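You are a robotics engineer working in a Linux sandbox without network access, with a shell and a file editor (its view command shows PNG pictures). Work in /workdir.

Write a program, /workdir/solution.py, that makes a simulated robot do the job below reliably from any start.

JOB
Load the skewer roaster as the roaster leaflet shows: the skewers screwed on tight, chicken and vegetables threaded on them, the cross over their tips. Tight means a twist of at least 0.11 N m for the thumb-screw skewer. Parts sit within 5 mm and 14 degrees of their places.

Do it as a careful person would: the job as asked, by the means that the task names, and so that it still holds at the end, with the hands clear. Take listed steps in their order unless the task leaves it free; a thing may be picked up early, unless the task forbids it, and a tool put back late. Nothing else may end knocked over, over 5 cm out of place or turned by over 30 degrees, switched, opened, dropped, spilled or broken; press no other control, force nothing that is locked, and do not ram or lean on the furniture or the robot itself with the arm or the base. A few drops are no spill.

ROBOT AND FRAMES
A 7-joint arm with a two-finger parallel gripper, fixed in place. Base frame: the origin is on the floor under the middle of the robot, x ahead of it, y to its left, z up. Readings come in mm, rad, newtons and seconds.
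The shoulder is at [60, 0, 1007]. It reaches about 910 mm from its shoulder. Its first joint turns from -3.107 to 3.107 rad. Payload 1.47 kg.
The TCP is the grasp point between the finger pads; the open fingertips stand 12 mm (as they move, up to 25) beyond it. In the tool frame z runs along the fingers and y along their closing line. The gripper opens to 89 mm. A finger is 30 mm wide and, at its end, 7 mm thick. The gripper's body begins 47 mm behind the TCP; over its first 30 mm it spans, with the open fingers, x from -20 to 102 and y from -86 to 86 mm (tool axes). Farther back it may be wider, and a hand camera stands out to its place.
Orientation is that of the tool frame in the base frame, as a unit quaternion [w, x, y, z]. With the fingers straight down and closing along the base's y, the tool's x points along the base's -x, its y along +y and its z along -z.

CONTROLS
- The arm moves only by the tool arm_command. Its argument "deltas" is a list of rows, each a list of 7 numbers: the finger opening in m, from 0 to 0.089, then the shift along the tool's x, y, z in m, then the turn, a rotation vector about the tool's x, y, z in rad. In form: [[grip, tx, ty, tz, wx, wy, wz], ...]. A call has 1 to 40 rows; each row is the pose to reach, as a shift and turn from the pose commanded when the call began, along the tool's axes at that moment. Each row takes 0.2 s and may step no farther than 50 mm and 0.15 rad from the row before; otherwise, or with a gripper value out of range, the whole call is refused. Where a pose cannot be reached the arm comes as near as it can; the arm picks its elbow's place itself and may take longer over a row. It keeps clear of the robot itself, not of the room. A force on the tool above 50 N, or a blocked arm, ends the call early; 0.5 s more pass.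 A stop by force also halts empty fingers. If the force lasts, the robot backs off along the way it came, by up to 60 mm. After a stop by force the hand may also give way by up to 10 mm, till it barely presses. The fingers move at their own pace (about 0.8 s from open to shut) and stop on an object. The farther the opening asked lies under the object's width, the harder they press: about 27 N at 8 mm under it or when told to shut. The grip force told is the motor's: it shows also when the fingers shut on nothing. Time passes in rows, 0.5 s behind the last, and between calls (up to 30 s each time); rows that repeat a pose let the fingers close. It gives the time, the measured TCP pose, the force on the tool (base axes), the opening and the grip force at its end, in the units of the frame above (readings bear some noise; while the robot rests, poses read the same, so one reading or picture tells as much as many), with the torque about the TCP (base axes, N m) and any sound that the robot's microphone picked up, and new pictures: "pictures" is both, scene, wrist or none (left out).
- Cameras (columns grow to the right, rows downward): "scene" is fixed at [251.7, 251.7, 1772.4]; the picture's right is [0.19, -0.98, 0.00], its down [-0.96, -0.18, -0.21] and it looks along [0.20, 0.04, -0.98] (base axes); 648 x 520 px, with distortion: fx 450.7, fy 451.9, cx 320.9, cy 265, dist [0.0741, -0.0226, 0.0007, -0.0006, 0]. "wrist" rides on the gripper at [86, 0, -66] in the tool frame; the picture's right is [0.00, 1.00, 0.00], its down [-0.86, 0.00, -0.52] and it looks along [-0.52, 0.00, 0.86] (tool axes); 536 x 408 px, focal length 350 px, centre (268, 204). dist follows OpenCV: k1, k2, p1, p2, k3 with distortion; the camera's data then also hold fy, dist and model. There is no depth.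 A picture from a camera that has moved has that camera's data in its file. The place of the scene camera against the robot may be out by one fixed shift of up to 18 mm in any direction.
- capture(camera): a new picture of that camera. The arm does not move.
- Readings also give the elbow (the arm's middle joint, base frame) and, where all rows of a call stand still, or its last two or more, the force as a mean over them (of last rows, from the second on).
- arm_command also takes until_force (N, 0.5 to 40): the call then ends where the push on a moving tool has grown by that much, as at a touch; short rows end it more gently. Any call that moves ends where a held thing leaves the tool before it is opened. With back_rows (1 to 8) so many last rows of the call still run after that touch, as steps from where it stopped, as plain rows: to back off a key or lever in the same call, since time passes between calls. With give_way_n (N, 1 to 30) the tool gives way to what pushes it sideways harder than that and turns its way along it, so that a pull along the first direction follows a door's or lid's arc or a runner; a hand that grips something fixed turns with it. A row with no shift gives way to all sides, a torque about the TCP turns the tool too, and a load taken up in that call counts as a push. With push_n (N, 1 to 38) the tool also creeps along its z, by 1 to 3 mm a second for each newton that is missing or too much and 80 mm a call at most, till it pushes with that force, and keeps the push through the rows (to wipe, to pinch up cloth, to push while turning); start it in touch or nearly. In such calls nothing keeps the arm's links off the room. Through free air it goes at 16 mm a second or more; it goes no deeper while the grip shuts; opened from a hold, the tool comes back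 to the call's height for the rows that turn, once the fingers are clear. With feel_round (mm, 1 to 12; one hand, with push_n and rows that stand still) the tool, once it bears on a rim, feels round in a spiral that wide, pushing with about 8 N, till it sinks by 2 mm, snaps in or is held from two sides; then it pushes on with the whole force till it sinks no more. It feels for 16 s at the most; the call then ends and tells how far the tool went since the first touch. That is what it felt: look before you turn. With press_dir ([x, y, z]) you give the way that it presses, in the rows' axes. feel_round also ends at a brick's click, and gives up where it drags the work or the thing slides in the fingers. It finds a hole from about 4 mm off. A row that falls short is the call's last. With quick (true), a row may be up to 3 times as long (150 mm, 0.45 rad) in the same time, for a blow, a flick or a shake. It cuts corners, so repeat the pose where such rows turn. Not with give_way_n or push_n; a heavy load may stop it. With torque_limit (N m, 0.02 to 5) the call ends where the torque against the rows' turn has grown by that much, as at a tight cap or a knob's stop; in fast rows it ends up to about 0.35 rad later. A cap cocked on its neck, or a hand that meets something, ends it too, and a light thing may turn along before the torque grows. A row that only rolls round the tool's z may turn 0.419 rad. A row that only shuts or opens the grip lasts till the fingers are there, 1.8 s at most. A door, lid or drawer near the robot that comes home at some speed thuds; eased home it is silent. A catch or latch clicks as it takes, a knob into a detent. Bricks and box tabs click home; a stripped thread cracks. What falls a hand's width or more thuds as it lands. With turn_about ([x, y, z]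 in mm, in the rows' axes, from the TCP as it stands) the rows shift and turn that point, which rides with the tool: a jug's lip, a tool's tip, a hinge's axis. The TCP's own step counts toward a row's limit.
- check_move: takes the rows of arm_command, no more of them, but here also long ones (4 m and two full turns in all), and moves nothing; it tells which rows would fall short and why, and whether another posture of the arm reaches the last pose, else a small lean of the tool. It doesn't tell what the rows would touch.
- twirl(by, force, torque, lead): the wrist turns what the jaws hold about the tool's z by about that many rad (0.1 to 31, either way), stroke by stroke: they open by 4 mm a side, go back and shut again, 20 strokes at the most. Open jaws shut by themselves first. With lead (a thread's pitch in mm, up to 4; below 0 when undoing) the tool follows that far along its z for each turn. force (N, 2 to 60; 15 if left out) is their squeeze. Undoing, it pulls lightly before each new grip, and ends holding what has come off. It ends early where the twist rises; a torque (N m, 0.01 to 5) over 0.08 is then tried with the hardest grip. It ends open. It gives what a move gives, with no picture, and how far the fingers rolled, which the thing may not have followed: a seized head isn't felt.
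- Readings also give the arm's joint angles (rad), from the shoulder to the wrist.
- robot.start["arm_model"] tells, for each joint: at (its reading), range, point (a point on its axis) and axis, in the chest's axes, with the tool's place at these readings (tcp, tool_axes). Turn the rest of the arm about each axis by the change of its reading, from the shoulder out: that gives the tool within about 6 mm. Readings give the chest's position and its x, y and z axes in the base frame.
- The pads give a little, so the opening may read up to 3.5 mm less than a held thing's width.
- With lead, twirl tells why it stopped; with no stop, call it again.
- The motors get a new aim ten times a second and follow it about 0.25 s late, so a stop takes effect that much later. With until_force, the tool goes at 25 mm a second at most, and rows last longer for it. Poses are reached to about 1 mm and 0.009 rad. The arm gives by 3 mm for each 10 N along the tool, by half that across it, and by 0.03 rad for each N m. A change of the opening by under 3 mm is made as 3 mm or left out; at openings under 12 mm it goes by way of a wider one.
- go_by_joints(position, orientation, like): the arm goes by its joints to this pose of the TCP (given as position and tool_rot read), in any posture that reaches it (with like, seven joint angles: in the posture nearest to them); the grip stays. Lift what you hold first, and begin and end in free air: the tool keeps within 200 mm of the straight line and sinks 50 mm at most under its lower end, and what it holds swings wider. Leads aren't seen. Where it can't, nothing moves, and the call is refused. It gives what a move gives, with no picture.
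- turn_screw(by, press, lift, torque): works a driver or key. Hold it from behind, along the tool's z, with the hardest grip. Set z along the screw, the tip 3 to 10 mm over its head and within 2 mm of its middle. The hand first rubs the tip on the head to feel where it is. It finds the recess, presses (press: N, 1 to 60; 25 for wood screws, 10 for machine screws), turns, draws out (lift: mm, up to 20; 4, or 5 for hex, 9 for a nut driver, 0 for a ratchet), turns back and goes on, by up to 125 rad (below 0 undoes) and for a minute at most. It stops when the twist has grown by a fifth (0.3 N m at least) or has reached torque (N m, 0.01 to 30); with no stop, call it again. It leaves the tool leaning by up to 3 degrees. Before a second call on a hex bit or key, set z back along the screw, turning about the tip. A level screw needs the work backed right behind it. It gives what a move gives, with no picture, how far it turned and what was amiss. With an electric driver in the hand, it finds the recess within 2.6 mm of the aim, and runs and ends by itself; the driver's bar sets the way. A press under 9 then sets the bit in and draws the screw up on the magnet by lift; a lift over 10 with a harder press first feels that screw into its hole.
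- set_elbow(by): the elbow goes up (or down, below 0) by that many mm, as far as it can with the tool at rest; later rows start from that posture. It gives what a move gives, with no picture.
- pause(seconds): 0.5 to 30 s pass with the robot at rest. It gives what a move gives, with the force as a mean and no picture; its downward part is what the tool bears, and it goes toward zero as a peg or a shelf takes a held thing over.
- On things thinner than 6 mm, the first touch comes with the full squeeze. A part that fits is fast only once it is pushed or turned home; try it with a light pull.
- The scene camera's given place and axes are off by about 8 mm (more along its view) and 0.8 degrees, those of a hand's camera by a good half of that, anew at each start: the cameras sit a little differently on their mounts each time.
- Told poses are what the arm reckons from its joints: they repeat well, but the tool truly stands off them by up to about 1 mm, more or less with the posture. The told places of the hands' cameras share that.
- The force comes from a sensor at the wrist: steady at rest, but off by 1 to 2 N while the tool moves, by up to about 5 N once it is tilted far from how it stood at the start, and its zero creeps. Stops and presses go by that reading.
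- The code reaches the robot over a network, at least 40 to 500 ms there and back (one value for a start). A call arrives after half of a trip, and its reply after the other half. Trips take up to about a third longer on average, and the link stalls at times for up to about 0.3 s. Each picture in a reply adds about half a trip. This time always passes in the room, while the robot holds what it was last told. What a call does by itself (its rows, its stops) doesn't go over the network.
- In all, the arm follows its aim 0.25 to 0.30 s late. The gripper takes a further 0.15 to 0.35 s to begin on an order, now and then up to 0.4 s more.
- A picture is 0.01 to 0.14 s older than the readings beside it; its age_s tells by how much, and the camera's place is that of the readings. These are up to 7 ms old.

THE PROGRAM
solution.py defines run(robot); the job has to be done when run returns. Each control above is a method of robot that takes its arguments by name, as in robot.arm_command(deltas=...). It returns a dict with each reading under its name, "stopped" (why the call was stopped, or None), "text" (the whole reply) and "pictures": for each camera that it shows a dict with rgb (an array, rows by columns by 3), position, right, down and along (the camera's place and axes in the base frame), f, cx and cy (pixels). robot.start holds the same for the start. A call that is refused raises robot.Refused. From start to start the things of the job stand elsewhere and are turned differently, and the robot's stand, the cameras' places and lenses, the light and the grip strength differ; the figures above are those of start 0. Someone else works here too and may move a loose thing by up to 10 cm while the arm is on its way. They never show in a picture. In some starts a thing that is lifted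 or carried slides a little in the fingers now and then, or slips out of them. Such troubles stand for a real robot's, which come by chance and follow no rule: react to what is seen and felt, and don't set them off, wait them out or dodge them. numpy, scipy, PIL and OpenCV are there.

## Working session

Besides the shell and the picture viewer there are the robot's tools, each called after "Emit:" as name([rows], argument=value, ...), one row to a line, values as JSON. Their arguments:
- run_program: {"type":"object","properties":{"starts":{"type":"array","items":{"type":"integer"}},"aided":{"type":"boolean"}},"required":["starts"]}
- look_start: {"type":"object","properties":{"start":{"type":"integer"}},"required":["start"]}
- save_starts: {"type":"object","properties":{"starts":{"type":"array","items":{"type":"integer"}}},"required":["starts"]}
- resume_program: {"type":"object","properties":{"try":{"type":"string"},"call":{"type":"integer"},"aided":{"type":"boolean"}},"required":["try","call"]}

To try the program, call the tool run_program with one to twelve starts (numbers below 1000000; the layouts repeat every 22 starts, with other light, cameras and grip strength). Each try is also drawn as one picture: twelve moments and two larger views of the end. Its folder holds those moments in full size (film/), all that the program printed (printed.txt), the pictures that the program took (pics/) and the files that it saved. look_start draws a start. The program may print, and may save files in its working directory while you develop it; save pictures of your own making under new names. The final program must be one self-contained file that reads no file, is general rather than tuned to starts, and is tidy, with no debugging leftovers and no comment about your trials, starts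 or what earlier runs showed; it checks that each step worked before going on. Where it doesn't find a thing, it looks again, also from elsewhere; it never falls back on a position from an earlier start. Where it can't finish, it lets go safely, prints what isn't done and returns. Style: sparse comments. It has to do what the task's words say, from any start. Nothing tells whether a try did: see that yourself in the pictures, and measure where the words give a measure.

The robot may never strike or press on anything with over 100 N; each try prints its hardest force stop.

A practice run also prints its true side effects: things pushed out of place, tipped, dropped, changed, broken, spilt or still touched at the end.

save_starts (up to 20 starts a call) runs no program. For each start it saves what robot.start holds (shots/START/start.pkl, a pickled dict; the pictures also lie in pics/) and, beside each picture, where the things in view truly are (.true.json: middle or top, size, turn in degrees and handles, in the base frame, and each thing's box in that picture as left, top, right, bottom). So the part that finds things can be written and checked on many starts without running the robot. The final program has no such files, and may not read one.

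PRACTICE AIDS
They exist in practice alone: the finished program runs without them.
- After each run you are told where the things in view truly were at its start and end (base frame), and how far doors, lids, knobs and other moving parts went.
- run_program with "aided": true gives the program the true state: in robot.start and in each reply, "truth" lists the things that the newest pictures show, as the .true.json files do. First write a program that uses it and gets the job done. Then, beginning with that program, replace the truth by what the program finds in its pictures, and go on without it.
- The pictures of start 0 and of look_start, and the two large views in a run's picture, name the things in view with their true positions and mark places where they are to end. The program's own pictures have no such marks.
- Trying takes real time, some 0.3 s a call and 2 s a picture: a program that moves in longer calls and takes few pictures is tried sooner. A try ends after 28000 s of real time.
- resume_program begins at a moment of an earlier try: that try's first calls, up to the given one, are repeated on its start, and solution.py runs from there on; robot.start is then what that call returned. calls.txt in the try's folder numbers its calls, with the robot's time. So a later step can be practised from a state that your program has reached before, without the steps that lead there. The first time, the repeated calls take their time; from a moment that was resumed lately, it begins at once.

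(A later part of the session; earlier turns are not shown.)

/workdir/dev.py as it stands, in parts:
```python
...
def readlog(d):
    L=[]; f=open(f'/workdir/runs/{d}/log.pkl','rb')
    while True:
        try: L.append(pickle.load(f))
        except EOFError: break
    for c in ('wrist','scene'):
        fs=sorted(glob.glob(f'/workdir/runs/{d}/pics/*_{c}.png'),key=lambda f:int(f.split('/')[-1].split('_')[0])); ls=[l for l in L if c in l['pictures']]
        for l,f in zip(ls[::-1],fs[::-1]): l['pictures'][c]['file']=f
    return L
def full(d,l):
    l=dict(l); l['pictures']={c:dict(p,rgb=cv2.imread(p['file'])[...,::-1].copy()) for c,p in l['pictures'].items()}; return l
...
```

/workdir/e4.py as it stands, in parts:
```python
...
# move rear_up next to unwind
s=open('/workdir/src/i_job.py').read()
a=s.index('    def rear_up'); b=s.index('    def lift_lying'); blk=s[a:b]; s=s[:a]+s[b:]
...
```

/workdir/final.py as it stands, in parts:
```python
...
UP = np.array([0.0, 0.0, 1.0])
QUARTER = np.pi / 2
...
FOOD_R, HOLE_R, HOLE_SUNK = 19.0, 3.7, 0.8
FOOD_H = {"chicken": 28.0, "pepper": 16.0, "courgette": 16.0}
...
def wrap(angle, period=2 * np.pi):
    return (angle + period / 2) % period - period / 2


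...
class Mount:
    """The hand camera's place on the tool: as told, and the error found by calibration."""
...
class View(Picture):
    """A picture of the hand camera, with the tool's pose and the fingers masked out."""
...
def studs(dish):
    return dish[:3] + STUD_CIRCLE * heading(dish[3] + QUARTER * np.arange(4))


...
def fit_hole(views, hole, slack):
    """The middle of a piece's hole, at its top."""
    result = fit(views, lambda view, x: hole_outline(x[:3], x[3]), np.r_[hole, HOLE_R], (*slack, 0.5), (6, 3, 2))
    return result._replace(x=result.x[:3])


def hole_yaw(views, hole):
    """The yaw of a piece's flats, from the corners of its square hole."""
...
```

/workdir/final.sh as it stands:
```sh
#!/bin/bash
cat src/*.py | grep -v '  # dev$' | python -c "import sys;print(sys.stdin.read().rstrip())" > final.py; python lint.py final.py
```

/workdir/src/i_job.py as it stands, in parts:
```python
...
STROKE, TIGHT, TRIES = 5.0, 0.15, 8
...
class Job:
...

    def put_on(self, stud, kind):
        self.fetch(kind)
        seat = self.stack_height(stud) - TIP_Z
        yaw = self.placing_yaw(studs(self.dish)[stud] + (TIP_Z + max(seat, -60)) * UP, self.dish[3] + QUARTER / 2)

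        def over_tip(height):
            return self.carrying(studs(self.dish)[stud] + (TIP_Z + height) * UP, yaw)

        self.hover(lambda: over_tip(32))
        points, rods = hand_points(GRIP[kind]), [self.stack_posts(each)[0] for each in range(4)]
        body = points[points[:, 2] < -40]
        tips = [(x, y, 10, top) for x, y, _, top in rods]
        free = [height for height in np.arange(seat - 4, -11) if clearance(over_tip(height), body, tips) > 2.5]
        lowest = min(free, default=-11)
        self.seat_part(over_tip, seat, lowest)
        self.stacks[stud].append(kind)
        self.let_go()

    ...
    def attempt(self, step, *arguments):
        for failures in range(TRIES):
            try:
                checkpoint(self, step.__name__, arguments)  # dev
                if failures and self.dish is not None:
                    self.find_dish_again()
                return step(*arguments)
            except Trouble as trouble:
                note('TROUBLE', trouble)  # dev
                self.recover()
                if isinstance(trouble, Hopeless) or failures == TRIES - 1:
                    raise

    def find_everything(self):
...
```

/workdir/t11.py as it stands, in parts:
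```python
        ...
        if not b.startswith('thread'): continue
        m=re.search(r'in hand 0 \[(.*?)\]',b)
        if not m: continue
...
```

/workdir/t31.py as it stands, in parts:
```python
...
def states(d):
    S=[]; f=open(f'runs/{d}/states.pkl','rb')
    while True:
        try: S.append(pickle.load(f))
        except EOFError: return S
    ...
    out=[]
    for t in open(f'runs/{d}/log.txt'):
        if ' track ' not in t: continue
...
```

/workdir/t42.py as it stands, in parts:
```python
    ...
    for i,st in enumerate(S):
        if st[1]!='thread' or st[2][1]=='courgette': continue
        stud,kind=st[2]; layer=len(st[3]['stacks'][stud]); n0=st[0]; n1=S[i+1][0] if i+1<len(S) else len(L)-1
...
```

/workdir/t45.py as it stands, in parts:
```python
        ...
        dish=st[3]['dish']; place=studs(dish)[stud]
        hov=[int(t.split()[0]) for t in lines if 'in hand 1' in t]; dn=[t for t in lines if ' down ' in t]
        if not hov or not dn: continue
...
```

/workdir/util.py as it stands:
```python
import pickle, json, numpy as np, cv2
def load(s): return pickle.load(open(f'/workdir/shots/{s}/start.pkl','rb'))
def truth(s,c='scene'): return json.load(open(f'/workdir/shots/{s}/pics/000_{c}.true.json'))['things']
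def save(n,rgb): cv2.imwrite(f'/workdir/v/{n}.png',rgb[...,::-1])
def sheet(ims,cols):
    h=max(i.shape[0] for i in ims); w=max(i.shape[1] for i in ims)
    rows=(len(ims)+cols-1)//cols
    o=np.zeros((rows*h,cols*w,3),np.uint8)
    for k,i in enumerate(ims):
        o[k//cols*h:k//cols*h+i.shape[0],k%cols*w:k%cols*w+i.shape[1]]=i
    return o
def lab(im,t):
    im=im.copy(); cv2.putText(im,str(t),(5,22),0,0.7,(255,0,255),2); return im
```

```bash
cd /workdir; cat > t46.py <<'E'
from dev import *
from t31 import states
import sys,re
rows=[]
for d in sys.argv[1:]:
    L=readlog(d); S=states(d); T=open(f'runs/{d}/log.txt').read().split('\n')
    m=Mount(L[0]); vars(m).update(S[-1][4])
    for i,st in enumerate(S):
        if st[1]!='thread' or st[2][1]=='courgette': continue
        stud,kind=st[2]; layer=len(st[3]['stacks'][stud]); n0=st[0]; n1=S[i+1][0] if i+1<len(S) else len(L)-1
        lines=[t for t in T if t[:1].isdigit() and n0<int(t.split()[0])<=n1]
        if any('TROUBLE' in t for t in lines): continue
        dish=st[3]['dish']; place=studs(dish)[stud]
        hov=[int(t.split()[0]) for t in lines if 'in hand 1' in t]; gr=[int(t.split()[0]) for t in lines if 'in hand 0' in t]
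        if not hov or not gr: continue
        def meas(n):
            if 'wrist' not in L[n]['pictures']: return None
            v=View(full(d,L[n]),m); c=[t for t in L[n].get('truth') or [] if kind in t['name'] and np.linalg.norm(np.subtract(t['centre'],v.tcp))<45]
            if not c: return None
            t=min(c,key=lambda t:np.linalg.norm(np.subtract(t['centre'],v.tcp)))
            h=fit_hole([v],np.array(t['centre'])+(FOOD_H[kind]/2-HOLE_SUNK)*UP,(1,1,1))
            ty=np.radians(t['yaw']); tool=np.arctan2(v.tool[0,1],-v.tool[1,1])
            return np.degrees([wrap(hole_yaw([v],h.x)-ty,QUARTER),wrap(ty-tool,QUARTER),wrap(ty-dish[3]-QUARTER/2,QUARTER),wrap(dish[3]+QUARTER/2-tool,QUARTER)])
        a,b=meas(gr[-1]),meas(hov[-1])
        if a is None or b is None: continue
        rows.append((layer,a[0],b[0],a[1],b[1],b[2],b[3]))
R=np.array(rows); pickle.dump(R,open('t46.pkl','wb'))
for layer in (1,2,3):
    r=R[R[:,0]==layer]; print(layer,len(r),'meas err grip %.1f sd %.1f  hover %.1f sd %.1f'%(r[:,1].mean(),r[:,1].std(),r[:,2].mean(),r[:,2].std()),'now sd %.1f'%r[:,5].std(),'max',np.abs(r[:,[1,2,5]]).max(0))
print('layer, meas err at grip, at hover, true off-square at grip, at hover, final err, planned off-square')
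print(R[np.abs(R[:,5])>5.5].round())
for off in (0,15,30,45):
    r=R[np.abs(np.abs(R[:,6])-off)<7]; s=np.sign(r[:,6]) if off else 1
    if len(r): print(off,len(r),'err*sign %.1f sd %.1f'%((r[:,5]*s).mean(),(r[:,5]*s).std()))
E
python t46.py $(for d in $(ls -d runs/02[3-7]*/log.pkl | awk -F/ '{print $2}'); do grep -q TRUE runs/$d/log.txt && echo $d; done)
```

```text
1 128 meas err grip -4.0 sd 7.0  hover -1.0 sd 6.6 now sd 3.5 max [28.73 27.13  9.  ]
2 64 meas err grip 0.5 sd 5.7  hover 3.3 sd 6.3 now sd 2.2 max [24.39 34.37  5.35]
3 123 meas err grip -0.5 sd 6.0  hover 2.3 sd 5.0 now sd 2.0 max [22.2  31.06  6.83]
layer, meas err at grip, at hover, true off-square at grip, at hover, final err, planned off-square
[[  1.  -7. -16.   4.   5.   6.  -1.]
 [  1.   1.   5.   4.   4.   7.  -3.]
 [  3.  -1.  -1.   6.   9.   7.   2.]
 [  1.  -5.  -8.   7.   7.   6.   1.]
 [  1. -29. -12.   5.   6.   9.  -3.]
 [  1. -15. -13.   5.   6.   8.  -3.]
 [  1.  -4.  -4.   4.   5.   6.  -1.]
 [  1. -15.  -7.   6.   6.   6.   0.]
 [  1. -10. -11.   6.   6.   8.  -2.]
 [  1.   7.   8.  -3.  -5.  -9.   4.]
 [  1. -14. -13.   5.   5.   8.  -3.]
 [  1.  -8. -11.   7.   7.   8.  -1.]
 [  1.  -9. -11.   7.   7.   7.  -0.]
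 [  1.  -8.  -6.   5.   6.   6.  -0.]
 [  1. -19.  -3.   5.   9.   9.   0.]
 [  1.  -9. -10.   6.   6.   6.  -0.]
 [  1. -20. -13.   4.   4.   6.  -1.]
 [  1.  -8.  -4.   5.   5.   6.  -1.]
 [  3.  -5.  -3.  10.  10.   6.   4.]
 [  1.  -6.  -7.   3.   4.   6.  -2.]
 [  3.   8.   6.  -5.  -9.  -7.  -2.]
 [  1. -19.  -2.   8.   8.   9.  -1.]
 [  1.  -3.  -1.   3.   7.   7.   0.]]
0 307 err*sign 0.5 sd 2.8
15 8 err*sign 0.4 sd 1.9
```

```bash
cd /workdir; grep -n "def attempt" -A16 src/i_job.py; python - <<'E'
p='/workdir/src/i_job.py'; s=open(p).read()
a="np.arange(seat - 4, -11)"; assert s.count(a)==1
s=s.replace(a,"np.arange(seat + 2, -11)")
a="""    def put_on(self, stud, kind):
"""
s=s.replace(a,a+'''        """Threads a piece and lets it go just over its seat, since pressing can spin the piece below."""
''')
a="""                if isinstance(trouble, Hopeless) or failures == TRIES - 1:
                    raise
"""
assert s.count(a)==1
s=s.replace(a,a+'''                print(f"Trying again, since {trouble}.")
''')
open(p,'w').write(s)
E
./final.sh; cp final.py solution.py; diff bak/solution_028.py solution.py; cp -r src bak/src_033
```

```text
804:    def attempt(self, step, *arguments):
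805-        for failures in range(TRIES):
806-            try:
807-                checkpoint(self, step.__name__, arguments)  # dev
808-                if failures and self.dish is not None:
809-                    self.find_dish_again()
810-                return step(*arguments)
811-            except Trouble as trouble:
812-                note('TROUBLE', trouble)  # dev
813-                self.recover()
814-                if isinstance(trouble, Hopeless) or failures == TRIES - 1:
815-                    raise
816-
817-    def find_everything(self):
818-        self.attempt(self.find_dish)
819-        self.attempt(self.take_stock)
820-
unused globals ['run']
unused methods [] unused attrs ['bright']
unknown self. {'_replace', 'lean', 'yaw'}
long []
1682a1683
>         """Threads a piece and lets it go just over its seat, since pressing can spin the piece below."""
1694c1695
<         free = [height for height in np.arange(seat - 4, -11) if clearance(over_tip(height), body, tips) > 2.5]
---
>         free = [height for height in np.arange(seat + 2, -11) if clearance(over_tip(height), body, tips) > 2.5]
1767a1769
>                 print(f"Trying again, since {trouble}.")
```

Emit:
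run_program(starts=[112,113,114,115,116,117,118,119,120,121,122,123])

```text
start 112: the program ran to its end; ended at 1521 s after 574 calls; force stops 0; side effects: none; picture: runs/033_start112/film.png
truly, at the start (base frame, mm): spiced chicken chunk middle [472.0, 513.0, 758.0], turned 26.0 degrees; spiced chicken chunk middle [570.0, 598.0, 754.0], turned 91.0 degrees; red pepper chunk middle [557.0, 437.0, 752.0], turned -45.0 degrees; spiced chicken chunk middle [341.0, 447.0, 758.0], turned -165.0 degrees; spiced chicken chunk middle [455.0, 441.0, 758.0], turned 20.0 degrees; courgette round middle [458.0, 338.0, 752.0], turned -25.0 degrees; spiced chicken chunk middle [320.0, 525.0, 754.0], turned -159.0 degrees; spiced chicken chunk middle [405.0, 391.0, 758.0], turned 45.0 degrees; courgette round middle [409.0, 288.0, 752.0], turned -5.0 degrees; spiced chicken chunk middle [303.0, 395.0, 758.0], turned 30.0 degrees; spiced chicken chunk middle [356.0, 342.0, 758.0], turned 70.0 degrees; red pepper chunk middle [508.0, 387.0, 752.0], turned 15.0 degrees; top cross middle [832.0, 104.0, 761.0], turned -47.0 degrees; thumb-screw skewer middle [672.0, 22.0, 800.0], turned -47.0 degrees; thumb-screw skewer middle [740.0, -51.0, 800.0], turned -47.0 degrees; thumb-screw skewer middle [721.0, 68.0, 800.0], turned -47.0 degrees
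truly, at the end (base frame, mm): spiced chicken chunk middle [613.0, 175.0, 783.0], turned 48.0 degrees; spiced chicken chunk middle [612.0, 175.0, 827.0], turned 46.0 degrees; red pepper chunk middle [613.0, 174.0, 805.0], turned -46.0 degrees; spiced chicken chunk middle [612.0, 287.0, 827.0], turned -135.0 degrees; spiced chicken chunk middle [613.0, 288.0, 783.0], turned 49.0 degrees; courgette round middle [669.0, 231.0, 805.0], turned -78.0 degrees; spiced chicken chunk middle [556.0, 231.0, 827.0], turned 138.0 degrees; spiced chicken chunk middle [668.0, 231.0, 783.0], turned 43.0 degrees; courgette round middle [556.0, 232.0, 805.0], turned -18.0 degrees; spiced chicken chunk middle [669.0, 230.0, 827.0], turned 46.0 degrees; spiced chicken chunk middle [556.0, 231.0, 783.0], turned 39.0 degrees; red pepper chunk middle [613.0, 288.0, 805.0], turned 44.0 degrees; top cross middle [613.0, 230.0, 858.0], turned -46.0 degrees; thumb-screw skewer middle [612.0, 288.0, 807.0], turned 126.0 degrees; thumb-screw skewer middle [669.0, 231.0, 807.0], turned 121.0 degrees; thumb-screw skewer middle [556.0, 231.0, 807.0], turned 145.0 degrees
Trying again, since the arm was stopped: stopped in row 11: the held thing left the tool; the commanded pose is now the measured one.
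Trying again, since the pepper has moved.
Trying again, since the arm was stopped: stopped in row 8: the held thing left the tool; the commanded pose is now the measured one.
The roaster is loaded.

start 113: the program ran to its end; ended at 1314 s after 413 calls; force stops 0; side effects: none; picture: runs/033_start113/film.png
truly, at the start (base frame, mm): spiced chicken chunk middle [273.0, 567.0, 758.0], turned -43.0 degrees; spiced chicken chunk middle [328.0, 516.0, 758.0], turned -3.0 degrees; red pepper chunk middle [383.0, 465.0, 752.0], turned -43.0 degrees; spiced chicken chunk middle [148.0, 419.0, 758.0], turned -103.0 degrees; spiced chicken chunk middle [281.0, 464.0, 758.0], turned 22.0 degrees; courgette round middle [289.0, 362.0, 752.0], turned -23.0 degrees; spiced chicken chunk middle [228.0, 657.0, 754.0], turned -87.0 degrees; spiced chicken chunk middle [233.0, 413.0, 758.0], turned 47.0 degrees; courgette round middle [241.0, 311.0, 752.0], turned -3.0 degrees; spiced chicken chunk middle [73.0, 499.0, 754.0], turned -101.0 degrees; spiced chicken chunk middle [186.0, 361.0, 758.0], turned 72.0 degrees; red pepper chunk middle [338.0, 427.0, 752.0], turned -6.0 degrees; top cross middle [657.0, 114.0, 761.0], turned -49.0 degrees; thumb-screw skewer middle [494.0, 37.0, 800.0], turned -49.0 degrees; thumb-screw skewer middle [560.0, -38.0, 800.0], turned -49.0 degrees; thumb-screw skewer middle [545.0, 82.0, 800.0], turned -49.0 degrees
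truly, at the end (base frame, mm): spiced chicken chunk middle [273.0, 567.0, 758.0], turned -43.0 degrees; spiced chicken chunk middle [328.0, 516.0, 758.0], turned -3.0 degrees; red pepper chunk middle [383.0, 465.0, 752.0], turned -43.0 degrees; spiced chicken chunk middle [148.0, 419.0, 758.0], turned -103.0 degrees; spiced chicken chunk middle [281.0, 464.0, 758.0], turned 22.0 degrees; courgette round middle [289.0, 362.0, 752.0], turned -23.0 degrees; spiced chicken chunk middle [228.0, 657.0, 754.0], turned -87.0 degrees; spiced chicken chunk middle [233.0, 413.0, 758.0], turned 47.0 degrees; courgette round middle [241.0, 311.0, 752.0], turned -3.0 degrees; spiced chicken chunk middle [73.0, 499.0, 754.0], turned -101.0 degrees; spiced chicken chunk middle [186.0, 361.0, 758.0], turned 72.0 degrees; red pepper chunk middle [338.0, 427.0, 752.0], turned -6.0 degrees; top cross middle [657.0, 114.0, 761.0], turned -49.0 degrees; thumb-screw skewer middle [380.0, 267.0, 807.0], turned 134.0 degrees; thumb-screw skewer middle [474.0, 252.0, 754.0], turned -152.0 degrees; thumb-screw skewer middle [436.0, 324.0, 807.0], turned 122.0 degrees
Trying again, since the skewer is not in the fingers.
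Trying again, since the skewer is not in the fingers.
Trying again, since the skewer is not in the fingers.
Trying again, since the skewer is not in the fingers.
Trying again, since the skewer is not in the fingers.
Trying again, since the skewer is not in the fingers.
Trying again, since the skewer is not in the fingers.
Stopped, since the skewer is not in the fingers. Not done: the skewers, the first chicken, the vegetables, the second chicken, the cross.

start 114: the program ran to its end; ended at 1184 s after 471 calls; force stops 0; side effects: none; picture: runs/033_start114/film.png
truly, at the start (base frame, mm): spiced chicken chunk middle [597.0, 250.0, 754.0], turned 118.0 degrees; spiced chicken chunk middle [681.0, 113.0, 754.0], turned 73.0 degrees; red pepper chunk middle [538.0, 72.0, 752.0], turned 118.0 degrees; spiced chicken chunk middle [534.0, 165.0, 758.0], turned 6.0 degrees; spiced chicken chunk middle [475.0, 81.0, 758.0], turned -25.0 degrees; courgette round middle [405.0, 6.0, 752.0], turned -70.0 degrees; spiced chicken chunk middle [468.0, 249.0, 754.0], turned 27.0 degrees; spiced chicken chunk middle [405.0, 81.0, 758.0], turned 0.0 degrees; courgette round middle [335.0, 6.0, 752.0], turned -50.0 degrees; spiced chicken chunk middle [413.0, 144.0, 758.0], turned -83.0 degrees; spiced chicken chunk middle [335.0, 81.0, 758.0], turned 25.0 degrees; red pepper chunk middle [475.0, 6.0, 752.0], turned -30.0 degrees; top cross middle [488.0, -446.0, 761.0], turned 94.0 degrees; thumb-screw skewer middle [329.0, -355.0, 800.0], turned -93.0 degrees; thumb-screw skewer middle [325.0, -455.0, 800.0], turned -93.0 degrees; thumb-screw skewer middle [397.0, -359.0, 800.0], turned -93.0 degrees
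truly, at the end (base frame, mm): spiced chicken chunk middle [487.0, -210.0, 827.0], turned 87.0 degrees; spiced chicken chunk middle [408.0, -131.0, 827.0], turned 90.0 degrees; red pepper chunk middle [408.0, -210.0, 805.0], turned 88.0 degrees; spiced chicken chunk middle [488.0, -131.0, 827.0], turned -1.0 degrees; spiced chicken chunk middle [488.0, -131.0, 783.0], turned 3.0 degrees; courgette round middle [407.0, -130.0, 805.0], turned -67.0 degrees; spiced chicken chunk middle [407.0, -210.0, 827.0], turned 4.0 degrees; spiced chicken chunk middle [408.0, -211.0, 783.0], turned -92.0 degrees; courgette round middle [487.0, -211.0, 805.0], turned -60.0 degrees; spiced chicken chunk middle [487.0, -210.0, 783.0], turned -89.0 degrees; spiced chicken chunk middle [407.0, -131.0, 783.0], turned 0.0 degrees; red pepper chunk middle [487.0, -130.0, 805.0], turned -88.0 degrees; top cross middle [447.0, -171.0, 858.0], turned 90.0 degrees; thumb-screw skewer middle [407.0, -130.0, 807.0], turned 96.0 degrees; thumb-screw skewer middle [407.0, -210.0, 807.0], turned 79.0 degrees; thumb-screw skewer middle [487.0, -130.0, 807.0], turned 80.0 degrees
The roaster is loaded.

start 115: the program ran to its end; ended at 1267 s after 485 calls; force stops 0; side effects: none; picture: runs/033_start115/film.png
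truly, at the start (base frame, mm): spiced chicken chunk middle [123.0, 621.0, 754.0], turned 171.0 degrees; spiced chicken chunk middle [287.0, 546.0, 758.0], turned -6.0 degrees; red pepper chunk middle [339.0, 492.0, 752.0], turned -46.0 degrees; spiced chicken chunk middle [184.0, 676.0, 754.0], turned -47.0 degrees; spiced chicken chunk middle [237.0, 497.0, 758.0], turned 19.0 degrees; courgette round middle [238.0, 394.0, 752.0], turned -26.0 degrees; spiced chicken chunk middle [10.0, 505.0, 754.0], turned -170.0 degrees; spiced chicken chunk middle [186.0, 448.0, 758.0], turned 44.0 degrees; courgette round middle [182.0, 325.0, 752.0], turned 6.0 degrees; spiced chicken chunk middle [66.0, 552.0, 754.0], turned -144.0 degrees; spiced chicken chunk middle [136.0, 400.0, 758.0], turned 69.0 degrees; red pepper chunk middle [308.0, 445.0, 752.0], turned -152.0 degrees; top cross middle [582.0, 192.0, 761.0], turned 131.0 degrees; thumb-screw skewer middle [462.0, 65.0, 800.0], turned -40.0 degrees; thumb-screw skewer middle [539.0, 1.0, 800.0], turned -40.0 degrees; thumb-screw skewer middle [506.0, 117.0, 800.0], turned -40.0 degrees
truly, at the end (base frame, mm): spiced chicken chunk middle [458.0, 301.0, 827.0], turned 135.0 degrees; spiced chicken chunk middle [401.0, 357.0, 783.0], turned -45.0 degrees; red pepper chunk middle [401.0, 245.0, 805.0], turned -134.0 degrees; spiced chicken chunk middle [402.0, 245.0, 827.0], turned -43.0 degrees; spiced chicken chunk middle [457.0, 302.0, 783.0], turned -49.0 degrees; courgette round middle [458.0, 301.0, 805.0], turned -34.0 degrees; spiced chicken chunk middle [344.0, 301.0, 827.0], turned 140.0 degrees; spiced chicken chunk middle [344.0, 302.0, 783.0], turned 52.0 degrees; courgette round middle [344.0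, 302.0, 805.0], turned 1.0 degrees; spiced chicken chunk middle [401.0, 358.0, 827.0], turned 137.0 degrees; spiced chicken chunk middle [401.0, 245.0, 783.0], turned 46.0 degrees; red pepper chunk middle [400.0, 358.0, 805.0], turned -135.0 degrees; top cross middle [401.0, 301.0, 858.0], turned 135.0 degrees; thumb-screw skewer middle [401.0, 358.0, 807.0], turned 134.0 degrees; thumb-screw skewer middle [457.0, 302.0, 807.0], turned 137.0 degrees; thumb-screw skewer middle [344.0, 301.0, 807.0], turned 135.0 degrees
The roaster is loaded.

start 116: the program ran to its end; ended at 1182 s after 465 calls; force stops 0; side effects: none; picture: runs/033_start116/film.png
truly, at the start (base frame, mm): spiced chicken chunk middle [416.0, 508.0, 758.0], turned -45.0 degrees; spiced chicken chunk middle [479.0, 462.0, 758.0], turned 49.0 degrees; red pepper chunk middle [522.0, 402.0, 752.0], turned -45.0 degrees; spiced chicken chunk middle [368.0, 472.0, 758.0], turned 78.0 degrees; spiced chicken chunk middle [419.0, 405.0, 758.0], turned 20.0 degrees; courgette round middle [423.0, 303.0, 752.0], turned -25.0 degrees; spiced chicken chunk middle [199.0, 402.0, 754.0], turned -175.0 degrees; spiced chicken chunk middle [370.0, 356.0, 758.0], turned 45.0 degrees; courgette round middle [373.0, 253.0, 752.0], turned -5.0 degrees; spiced chicken chunk middle [308.0, 409.0, 758.0], turned -161.0 degrees; spiced chicken chunk middle [341.0, 305.0, 758.0], turned 42.0 degrees; red pepper chunk middle [472.0, 352.0, 752.0], turned 15.0 degrees; top cross middle [797.0, 58.0, 761.0], turned 104.0 degrees; thumb-screw skewer middle [629.0, -26.0, 800.0], turned -42.0 degrees; thumb-screw skewer middle [704.0, -93.0, 800.0], turned -42.0 degrees; thumb-screw skewer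 middle [675.0, 25.0, 800.0], turned -42.0 degrees
truly, at the end (base frame, mm): spiced chicken chunk middle [635.0, 196.0, 827.0], turned -45.0 degrees; spiced chicken chunk middle [577.0, 139.0, 783.0], turned 47.0 degrees; red pepper chunk middle [577.0, 139.0, 805.0], turned -49.0 degrees; spiced chicken chunk middle [578.0, 253.0, 827.0], turned 43.0 degrees; spiced chicken chunk middle [521.0, 196.0, 783.0], turned 46.0 degrees; courgette round middle [634.0, 195.0, 805.0], turned -63.0 degrees; spiced chicken chunk middle [578.0, 139.0, 827.0], turned 136.0 degrees; spiced chicken chunk middle [634.0, 195.0, 783.0], turned 60.0 degrees; courgette round middle [521.0, 196.0, 805.0], turned 3.0 degrees; spiced chicken chunk middle [521.0, 196.0, 827.0], turned -139.0 degrees; spiced chicken chunk middle [578.0, 253.0, 783.0], turned 54.0 degrees; red pepper chunk middle [578.0, 252.0, 805.0], turned 45.0 degrees; top cross middle [578.0, 195.0, 858.0], turned 135.0 degrees; thumb-screw skewer middle [521.0, 196.0, 807.0], turned 124.0 degrees; thumb-screw skewer middle [577.0, 139.0, 807.0], turned 126.0 degrees; thumb-screw skewer middle [578.0, 252.0, 807.0], turned 126.0 degrees
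The roaster is loaded.

start 117: the program ran to its end; ended at 1229 s after 469 calls; force stops 0; side effects: none; picture: runs/033_start117/film.png
truly, at the start (base frame, mm): spiced chicken chunk middle [345.0, 578.0, 758.0], turned -45.0 degrees; spiced chicken chunk middle [443.0, 645.0, 754.0], turned -111.0 degrees; red pepper chunk middle [397.0, 526.0, 752.0], turned -135.0 degrees; spiced chicken chunk middle [218.0, 471.0, 758.0], turned -154.0 degrees; spiced chicken chunk middle [349.0, 476.0, 758.0], turned 20.0 degrees; courgette round middle [346.0, 395.0, 752.0], turned 140.0 degrees; spiced chicken chunk middle [229.0, 583.0, 754.0], turned 146.0 degrees; spiced chicken chunk middle [299.0, 426.0, 758.0], turned 45.0 degrees; courgette round middle [303.0, 324.0, 752.0], turned -5.0 degrees; spiced chicken chunk middle [280.0, 635.0, 754.0], turned -147.0 degrees; spiced chicken chunk middle [250.0, 377.0, 758.0], turned 70.0 degrees; red pepper chunk middle [402.0, 423.0, 752.0], turned 15.0 degrees; top cross middle [726.0, 122.0, 761.0], turned -46.0 degrees; thumb-screw skewer middle [566.0, 39.0, 800.0], turned -46.0 degrees; thumb-screw skewer middle [635.0, -34.0, 800.0], turned -46.0 degrees; thumb-screw skewer middle [615.0, 86.0, 800.0], turned -46.0 degrees
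truly, at the end (base frame, mm): spiced chicken chunk middle [507.0, 211.0, 783.0], turned -44.0 degrees; spiced chicken chunk middle [509.0, 210.0, 827.0], turned -134.0 degrees; red pepper chunk middle [508.0, 324.0, 805.0], turned -136.0 degrees; spiced chicken chunk middle [565.0, 266.0, 827.0], turned -139.0 degrees; spiced chicken chunk middle [508.0, 323.0, 783.0], turned 44.0 degrees; courgette round middle [564.0, 268.0, 805.0], turned 87.0 degrees; spiced chicken chunk middle [508.0, 324.0, 827.0], turned 137.0 degrees; spiced chicken chunk middle [451.0, 267.0, 783.0], turned -42.0 degrees; courgette round middle [452.0, 267.0, 805.0], turned -32.0 degrees; spiced chicken chunk middle [451.0, 266.0, 827.0], turned -136.0 degrees; spiced chicken chunk middle [564.0, 268.0, 783.0], turned 43.0 degrees; red pepper chunk middle [507.0, 210.0, 805.0], turned -46.0 degrees; top cross middle [506.0, 266.0, 858.0], turned -45.0 degrees; thumb-screw skewer middle [451.0, 267.0, 807.0], turned 132.0 degrees; thumb-screw skewer middle [508.0, 210.0, 807.0], turned 123.0 degrees; thumb-screw skewer middle [508.0, 323.0, 807.0], turned 121.0 degrees
Trying again, since the pepper has moved.
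The roaster is loaded.

start 118: the program ran to its end; ended at 1609 s after 558 calls; force stops 0; side effects: none; picture: runs/033_start118/film.png
truly, at the start (base frame, mm): spiced chicken chunk middle [310.0, 684.0, 758.0], turned -45.0 degrees; spiced chicken chunk middle [385.0, 709.0, 754.0], turned 70.0 degrees; red pepper chunk middle [371.0, 631.0, 752.0], turned -38.0 degrees; spiced chicken chunk middle [260.0, 635.0, 758.0], turned -20.0 degrees; spiced chicken chunk middle [313.0, 582.0, 758.0], turned 20.0 degrees; courgette round middle [317.0, 479.0, 752.0], turned -25.0 degrees; spiced chicken chunk middle [290.0, 788.0, 754.0], turned 14.0 degrees; spiced chicken chunk middle [264.0, 532.0, 758.0], turned 45.0 degrees; courgette round middle [279.0, 429.0, 752.0], turned 111.0 degrees; spiced chicken chunk middle [161.0, 536.0, 758.0], turned 30.0 degrees; spiced chicken chunk middle [214.0, 483.0, 758.0], turned 70.0 degrees; red pepper chunk middle [366.0, 529.0, 752.0], turned 15.0 degrees; top cross middle [677.0, 222.0, 761.0], turned -47.0 degrees; thumb-screw skewer middle [517.0, 139.0, 800.0], turned -47.0 degrees; thumb-screw skewer middle [586.0, 67.0, 800.0], turned -47.0 degrees; thumb-screw skewer middle [567.0, 186.0, 800.0], turned -47.0 degrees
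truly, at the end (base frame, mm): spiced chicken chunk middle [471.0, 428.0, 827.0], turned -45.0 degrees; spiced chicken chunk middle [415.0, 372.0, 827.0], turned 44.0 degrees; red pepper chunk middle [472.0, 316.0, 805.0], turned 47.0 degrees; spiced chicken chunk middle [472.0, 315.0, 783.0], turned -48.0 degrees; spiced chicken chunk middle [415.0, 371.0, 783.0], turned -42.0 degrees; courgette round middle [527.0, 373.0, 805.0], turned -10.0 degrees; spiced chicken chunk middle [471.0, 315.0, 827.0], turned -43.0 degrees; spiced chicken chunk middle [528.0, 373.0, 783.0], turned 53.0 degrees; courgette round middle [415.0, 373.0, 805.0], turned 63.0 degrees; spiced chicken chunk middle [528.0, 372.0, 827.0], turned -45.0 degrees; spiced chicken chunk middle [471.0, 428.0, 783.0], turned 45.0 degrees; red pepper chunk middle [471.0, 429.0, 805.0], turned 44.0 degrees; top cross middle [471.0, 371.0, 858.0], turned -45.0 degrees; thumb-screw skewer middle [415.0, 372.0, 807.0], turned 135.0 degrees; thumb-screw skewer middle [472.0, 315.0, 807.0], turned 134.0 degrees; thumb-screw skewer middle [471.0, 429.0, 807.0], turned 136.0 degrees
Trying again, since the arm was stopped: stopped in row 11: the held thing left the tool; the commanded pose is now the measured one.
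Trying again, since the fingers do not get down round the pepper.
Trying again, since the fingers do not get down round the pepper.
The roaster is loaded.

start 119: the program ran to its end; ended at 1259 s after 499 calls; force stops 0; side effects: none; picture: runs/033_start119/film.png
truly, at the start (base frame, mm): spiced chicken chunk middle [201.0, 699.0, 754.0], turned -147.0 degrees; spiced chicken chunk middle [455.0, 714.0, 754.0], turned 97.0 degrees; red pepper chunk middle [417.0, 573.0, 752.0], turned -45.0 degrees; spiced chicken chunk middle [137.0, 613.0, 754.0], turned 136.0 degrees; spiced chicken chunk middle [313.0, 594.0, 758.0], turned 127.0 degrees; courgette round middle [319.0, 473.0, 752.0], turned -25.0 degrees; spiced chicken chunk middle [212.0, 578.0, 758.0], turned 5.0 degrees; spiced chicken chunk middle [265.0, 526.0, 758.0], turned 45.0 degrees; courgette round middle [270.0, 423.0, 752.0], turned -5.0 degrees; spiced chicken chunk middle [163.0, 528.0, 758.0], turned 30.0 degrees; spiced chicken chunk middle [216.0, 476.0, 758.0], turned 70.0 degrees; red pepper chunk middle [368.0, 523.0, 752.0], turned 15.0 degrees; top cross middle [693.0, 237.0, 761.0], turned -51.0 degrees; thumb-screw skewer middle [528.0, 166.0, 800.0], turned -51.0 degrees; thumb-screw skewer middle [591.0, 89.0, 800.0], turned -51.0 degrees; thumb-screw skewer middle [580.0, 209.0, 800.0], turned -51.0 degrees
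truly, at the end (base frame, mm): spiced chicken chunk middle [415.0, 372.0, 827.0], turned -134.0 degrees; spiced chicken chunk middle [471.0, 315.0, 827.0], turned 134.0 degrees; red pepper chunk middle [471.0, 429.0, 805.0], turned -136.0 degrees; spiced chicken chunk middle [471.0, 428.0, 827.0], turned 136.0 degrees; spiced chicken chunk middle [415.0, 372.0, 783.0], turned 142.0 degrees; courgette round middle [528.0, 371.0, 805.0], turned -68.0 degrees; spiced chicken chunk middle [528.0, 372.0, 783.0], turned 51.0 degrees; courgette round middle [416.0, 372.0, 805.0], turned -61.0 degrees; spiced chicken chunk middle [528.0, 372.0, 827.0], turned -42.0 degrees; spiced chicken chunk middle [472.0, 429.0, 783.0], turned 46.0 degrees; red pepper chunk middle [472.0, 315.0, 805.0], turned -45.0 degrees; top cross middle [471.0, 372.0, 858.0], turned -46.0 degrees; thumb-screw skewer middle [472.0, 429.0, 807.0], turned 114.0 degrees; thumb-screw skewer middle [528.0, 372.0, 807.0], turned 116.0 degrees; thumb-screw skewer middle [415.0, 372.0, 807.0], turned 124.0 degrees; thumb-screw skewer middle [472.0, 316.0, 807.0], turned 113.0 degrees
Trying again, since the pepper has moved.
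The roaster is loaded.

start 120: the program ran to its end; ended at 1242 s after 487 calls; force stops 0; side effects: none; picture: runs/033_start120/film.png
truly, at the start (base frame, mm): spiced chicken chunk middle [290.0, 503.0, 754.0], turned 49.0 degrees; spiced chicken chunk middle [589.0, 558.0, 754.0], turned 28.0 degrees; red pepper chunk middle [495.0, 420.0, 752.0], turned 127.0 degrees; spiced chicken chunk middle [235.0, 360.0, 758.0], turned 30.0 degrees; spiced chicken chunk middle [419.0, 405.0, 758.0], turned 20.0 degrees; courgette round middle [423.0, 303.0, 752.0], turned -25.0 degrees; spiced chicken chunk middle [484.0, 531.0, 754.0], turned 142.0 degrees; spiced chicken chunk middle [370.0, 356.0, 758.0], turned 45.0 degrees; courgette round middle [373.0, 253.0, 752.0], turned -5.0 degrees; spiced chicken chunk middle [363.0, 565.0, 754.0], turned -105.0 degrees; spiced chicken chunk middle [329.0, 313.0, 758.0], turned 137.0 degrees; red pepper chunk middle [472.0, 352.0, 752.0], turned 15.0 degrees; top cross middle [793.0, 49.0, 761.0], turned -41.0 degrees; thumb-screw skewer middle [641.0, -48.0, 800.0], turned -41.0 degrees; thumb-screw skewer middle [716.0, -114.0, 800.0], turned -41.0 degrees; thumb-screw skewer middle [686.0, 3.0, 800.0], turned -41.0 degrees
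truly, at the end (base frame, mm): spiced chicken chunk middle [635.0, 196.0, 827.0], turned 44.0 degrees; spiced chicken chunk middle [578.0, 138.0, 827.0], turned -45.0 degrees; red pepper chunk middle [577.0, 138.0, 805.0], turned 133.0 degrees; spiced chicken chunk middle [578.0, 138.0, 783.0], turned 48.0 degrees; spiced chicken chunk middle [577.0, 251.0, 827.0], turned 44.0 degrees; courgette round middle [633.0, 195.0, 805.0], turned -81.0 degrees; spiced chicken chunk middle [522.0, 195.0, 783.0], turned 137.0 degrees; spiced chicken chunk middle [634.0, 194.0, 783.0], turned 52.0 degrees; courgette round middle [521.0, 195.0, 805.0], turned -1.0 degrees; spiced chicken chunk middle [521.0, 194.0, 827.0], turned -137.0 degrees; spiced chicken chunk middle [577.0, 252.0, 783.0], turned 135.0 degrees; red pepper chunk middle [578.0, 252.0, 805.0], turned 45.0 degrees; top cross middle [578.0, 194.0, 858.0], turned -45.0 degrees; thumb-screw skewer middle [521.0, 195.0, 807.0], turned 125.0 degrees; thumb-screw skewer middle [634.0, 195.0, 807.0], turned 122.0 degrees; thumb-screw skewer middle [578.0, 251.0, 807.0], turned 129.0 degrees
Trying again, since the chicken has moved.
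The roaster is loaded.

start 121: the program ran to its end; ended at 1240 s after 497 calls; force stops 0; side effects: none; picture: runs/033_start121/film.png
truly, at the start (base frame, mm): spiced chicken chunk middle [270.0, 700.0, 754.0], turned 1.0 degrees; spiced chicken chunk middle [369.0, 683.0, 754.0], turned 91.0 degrees; red pepper chunk middle [409.0, 496.0, 752.0], turned -44.0 degrees; spiced chicken chunk middle [283.0, 609.0, 758.0], turned -46.0 degrees; spiced chicken chunk middle [306.0, 497.0, 758.0], turned 21.0 degrees; courgette round middle [312.0, 394.0, 752.0], turned -24.0 degrees; spiced chicken chunk middle [158.0, 448.0, 758.0], turned -133.0 degrees; spiced chicken chunk middle [258.0, 446.0, 758.0], turned 46.0 degrees; courgette round middle [264.0, 344.0, 752.0], turned -4.0 degrees; spiced chicken chunk middle [93.0, 521.0, 754.0], turned 118.0 degrees; spiced chicken chunk middle [210.0, 396.0, 758.0], turned 71.0 degrees; red pepper chunk middle [361.0, 445.0, 752.0], turned 16.0 degrees; top cross middle [706.0, 151.0, 761.0], turned -41.0 degrees; thumb-screw skewer middle [554.0, 53.0, 800.0], turned -41.0 degrees; thumb-screw skewer middle [630.0, -13.0, 800.0], turned -41.0 degrees; thumb-screw skewer middle [599.0, 104.0, 800.0], turned -41.0 degrees
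truly, at the end (base frame, mm): spiced chicken chunk middle [414.0, 302.0, 827.0], turned -44.0 degrees; spiced chicken chunk middle [472.0, 359.0, 827.0], turned 47.0 degrees; red pepper chunk middle [470.0, 246.0, 805.0], turned -139.0 degrees; spiced chicken chunk middle [469.0, 245.0, 783.0], turned -40.0 degrees; spiced chicken chunk middle [471.0, 358.0, 783.0], turned 44.0 degrees; courgette round middle [527.0, 302.0, 805.0], turned -64.0 degrees; spiced chicken chunk middle [414.0, 302.0, 783.0], turned -141.0 degrees; spiced chicken chunk middle [528.0, 302.0, 783.0], turned 51.0 degrees; courgette round middle [414.0, 303.0, 805.0], turned -19.0 degrees; spiced chicken chunk middle [470.0, 246.0, 827.0], turned 48.0 degrees; spiced chicken chunk middle [527.0, 301.0, 827.0], turned 45.0 degrees; red pepper chunk middle [471.0, 359.0, 805.0], turned 43.0 degrees; top cross middle [471.0, 303.0, 858.0], turned -46.0 degrees; thumb-screw skewer middle [414.0, 302.0, 807.0], turned 142.0 degrees; thumb-screw skewer middle [527.0, 301.0, 807.0], turned 136.0 degrees; thumb-screw skewer middle [471.0, 358.0, 807.0], turned 139.0 degrees
Trying again, since the chicken has moved.
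The roaster is loaded.

start 122: the program ran to its end; ended at 1574 s after 701 calls; force stops 0; side effects: none; picture: runs/033_start122/film.png
truly, at the start (base frame, mm): spiced chicken chunk middle [197.0, 404.0, 758.0], turned -77.0 degrees; spiced chicken chunk middle [509.0, 651.0, 754.0], turned -136.0 degrees; red pepper chunk middle [430.0, 668.0, 748.0], turned 78.0 degrees; spiced chicken chunk middle [263.0, 621.0, 754.0], turned -27.0 degrees; spiced chicken chunk middle [350.0, 455.0, 758.0], turned 19.0 degrees; courgette round middle [351.0, 352.0, 752.0], turned -26.0 degrees; spiced chicken chunk middle [207.0, 566.0, 754.0], turned 154.0 degrees; spiced chicken chunk middle [299.0, 406.0, 758.0], turned 44.0 degrees; courgette round middle [301.0, 303.0, 752.0], turned -6.0 degrees; spiced chicken chunk middle [128.0, 467.0, 754.0], turned -147.0 degrees; spiced chicken chunk middle [249.0, 358.0, 758.0], turned 69.0 degrees; red pepper chunk middle [402.0, 400.0, 752.0], turned 14.0 degrees; top cross middle [717.0, 143.0, 761.0], turned -39.0 degrees; thumb-screw skewer middle [569.0, 40.0, 800.0], turned -39.0 degrees; thumb-screw skewer middle [646.0, -23.0, 800.0], turned -39.0 degrees; thumb-screw skewer middle [612.0, 93.0, 800.0], turned -39.0 degrees
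truly, at the end (base frame, mm): spiced chicken chunk middle [505.0, 208.0, 783.0], turned -140.0 degrees; spiced chicken chunk middle [504.0, 208.0, 827.0], turned -144.0 degrees; red pepper chunk middle [504.0, 208.0, 805.0], turned 43.0 degrees; spiced chicken chunk middle [506.0, 321.0, 827.0], turned -48.0 degrees; spiced chicken chunk middle [562.0, 263.0, 783.0], turned 46.0 degrees; courgette round middle [562.0, 264.0, 805.0], turned -63.0 degrees; spiced chicken chunk middle [562.0, 264.0, 827.0], turned 126.0 degrees; spiced chicken chunk middle [449.0, 266.0, 783.0], turned 137.0 degrees; courgette round middle [449.0, 266.0, 805.0], turned -38.0 degrees; spiced chicken chunk middle [448.0, 266.0, 827.0], turned 132.0 degrees; spiced chicken chunk middle [507.0, 322.0, 783.0], turned 43.0 degrees; red pepper chunk middle [507.0, 321.0, 805.0], turned -45.0 degrees; top cross middle [505.0, 265.0, 858.0], turned -46.0 degrees; thumb-screw skewer middle [449.0, 266.0, 807.0], turned 137.0 degrees; thumb-screw skewer middle [505.0, 208.0, 807.0], turned 131.0 degrees; thumb-screw skewer middle [506.0, 321.0, 807.0], turned 165.0 degrees
Trying again, since the arm was stopped: stopped in row 9: the held thing left the tool; the commanded pose is now the measured one.
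Trying again, since the chicken is not in the fingers.
Trying again, since the arm was stopped: stopped in row 7: the held thing left the tool; the commanded pose is now the measured one.
The roaster is loaded.

start 123: the program ran to its end; ended at 1339 s after 556 calls; force stops 0; side effects: none; picture: runs/033_start123/film.png
truly, at the start (base frame, mm): spiced chicken chunk middle [263.0, 614.0, 754.0], turned 71.0 degrees; spiced chicken chunk middle [440.0, 575.0, 754.0], turned -127.0 degrees; red pepper chunk middle [362.0, 672.0, 748.0], turned -84.0 degrees; spiced chicken chunk middle [132.0, 398.0, 758.0], turned -104.0 degrees; spiced chicken chunk middle [327.0, 441.0, 758.0], turned 91.0 degrees; courgette round middle [317.0, 338.0, 752.0], turned -25.0 degrees; spiced chicken chunk middle [307.0, 561.0, 758.0], turned 29.0 degrees; spiced chicken chunk middle [264.0, 391.0, 758.0], turned 45.0 degrees; courgette round middle [267.0, 288.0, 752.0], turned -5.0 degrees; spiced chicken chunk middle [122.0, 485.0, 754.0], turned -179.0 degrees; spiced chicken chunk middle [196.0, 344.0, 758.0], turned 43.0 degrees; red pepper chunk middle [366.0, 387.0, 752.0], turned 15.0 degrees; top cross middle [659.0, 117.0, 761.0], turned -167.0 degrees; thumb-screw skewer middle [525.0, 8.0, 800.0], turned -46.0 degrees; thumb-screw skewer middle [594.0, -64.0, 800.0], turned -46.0 degrees; thumb-screw skewer middle [574.0, 55.0, 800.0], turned -46.0 degrees
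truly, at the end (base frame, mm): spiced chicken chunk middle [470.0, 175.0, 827.0], turned 40.0 degrees; spiced chicken chunk middle [471.0, 288.0, 827.0], turned 134.0 degrees; red pepper chunk middle [470.0, 175.0, 805.0], turned 141.0 degrees; spiced chicken chunk middle [528.0, 231.0, 783.0], turned -135.0 degrees; spiced chicken chunk middle [471.0, 288.0, 783.0], turned 53.0 degrees; courgette round middle [414.0, 232.0, 805.0], turned -36.0 degrees; spiced chicken chunk middle [415.0, 232.0, 827.0], turned 49.0 degrees; spiced chicken chunk middle [415.0, 232.0, 783.0], turned 49.0 degrees; courgette round middle [528.0, 231.0, 805.0], turned -38.0 degrees; spiced chicken chunk middle [527.0, 231.0, 827.0], turned 137.0 degrees; spiced chicken chunk middle [470.0, 175.0, 783.0], turned 45.0 degrees; red pepper chunk middle [472.0, 288.0, 805.0], turned 43.0 degrees; top cross middle [471.0, 230.0, 858.0], turned -135.0 degrees; thumb-screw skewer middle [414.0, 232.0, 807.0], turned 130.0 degrees; thumb-screw skewer middle [470.0, 175.0, 807.0], turned 122.0 degrees; thumb-screw skewer middle [472.0, 288.0, 807.0], turned 132.0 degrees
Trying again, since the pepper is not in the fingers.
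The roaster is loaded.
```

```bash
cd /workdir; cmp solution.py final.py && echo same; ls runs/033_start113/pics | grep wrist.png | cut -c1-3 | tr '\n' ' '; echo; awk '{printf "%s:%s ", $1,$2}' runs/033_start113/calls.txt | cut -c900-3200
```

```text
same
000 003 005 006 008 009 011 012 014 016 017 019 020 022 024 025 027 031 036 065 117 118 120 123 127 151 185 187 188 191 194 218 263 264 265 266 269 272 280 284 285 286 287 289 290 291 292 293 294 295 297 298 307 308 309 310 312 313 314 315 316 317 318 319 320 321 323 324 335 336 337 338 340 341 342 346 347 348 349 350 351 353 354 355 356 357 367 368 369 370 371 373 374 375 376 377 378 379 380 381 382 383 385 386 395 396 397 398 399 400 401 402 403 404 406 407 408 409 410 411 412 413 423 424 425 426 427 428 429 430 431 432 433 435 436 445 446 447 448 449 450 451 452 453 454 455 457 458 
298.0 105:299.9 106:305.2 107:306.7 108:314.9 109:323.2 110:331.5 111:339.7 112:348.0 113:356.5 114:364.9 115:372.7 116:374.6 117:376.7 118:382.8 119:384.6 120:390.4 121:391.5 122:392.6 123:393.6 124:395.5 125:396.7 126:397.8 127:398.9 128:400.0 129:401.1 130:402.1 131:403.3 132:404.4 133:405.4 134:406.5 135:407.6 136:408.8 137:409.8 138:410.9 139:412.0 140:413.1 141:414.1 142:415.2 143:416.3 144:417.4 145:419.3 146:420.4 147:421.4 148:422.5 149:424.9 150:430.1 151:433.7 152:437.6 153:441.0 154:443.1 155:444.2 156:446.3 157:452.0 158:453.9 159:456.1 160:458.1 161:460.2 162:462.9 163:465.2 164:467.1 165:469.0 166:474.3 167:475.8 168:484.2 169:492.4 170:500.3 171:508.6 172:517.1 173:525.2 174:533.3 175:541.4 176:543.3 177:545.4 178:550.3 179:552.1 180:558.0 181:559.0 182:560.1 183:561.2 184:563.0 185:564.1 186:565.2 187:566.5 188:567.5 189:568.6 190:569.7 191:570.8 192:571.9 193:573.0 194:574.1 195:575.2 196:576.3 197:577.4 198:578.4 199:579.5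 200:580.6 201:582.4 202:583.5 203:584.6 204:585.7 205:587.8 206:588.9 207:590.0 208:591.1 209:593.1 210:594.2 211:595.3 212:596.4 213:597.5 214:598.6 215:599.7 216:602.0 217:603.0 218:604.1 219:605.2 220:607.7 221:611.6 222:613.3 223:617.0 224:620.4 225:623.8 226:625.9 227:627.0 228:629.1 229:634.8 230:636.7 231:638.7 232:640.8 233:644.2 234:646.9 235:649.0 236:654.8 237:656.7 238:658.7 239:660.4 240:662.5 241:664.6 242:668.4 243:671.8 244:675.3 245:678.0 246:681.1 247:684.3 248:687.1 249:691.4 250:695.7 251:718.3 252:722.0 253:725.8 254:729.9 255:733.7 256:738.0 257:739.5 258:741.3 259:743.2 260:746.1 261:748.2 262:750.9 263:752.6 264:754.8 265:756.5 266:760.0 267:763.4 268:766.2 269:769.3 270:772.4 271:775.0 272:779.3 273:783.6 274:785.2 275:808.9 276:812.5 277:816.5 278:820.8 279:824.5 280:828.4 281:829.9 282:831.9 283:833.8 284:836.5 285:837.9 286:840.0 287:841.5 288:844.0 289:846.3 290:849.8 291:853.2 292:855.9 293:859.0 294:862.1 295:864.5 296:867.4 297:871.1 298:873.6 299:877.9 300:879.5 301:883.9 302:885.5 303:908.3 304:912.0 305:913.6 306:915.2 307:919.1 308:920.8 309:925.1 310:928.9 311:932.7 312:934.2 313:936.3 314:938.8 315:941.4 316:943.5 317:945.0 318:947.5 319:949.1 320:951.4 321:953.0 322:956.5 323:958.2 324:961.7 325:964.5 326:967.5 327:969.2 328:972.2 329:975.1 330:976.7 331:981.0 332:985.3 333:1008.5 334:
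```

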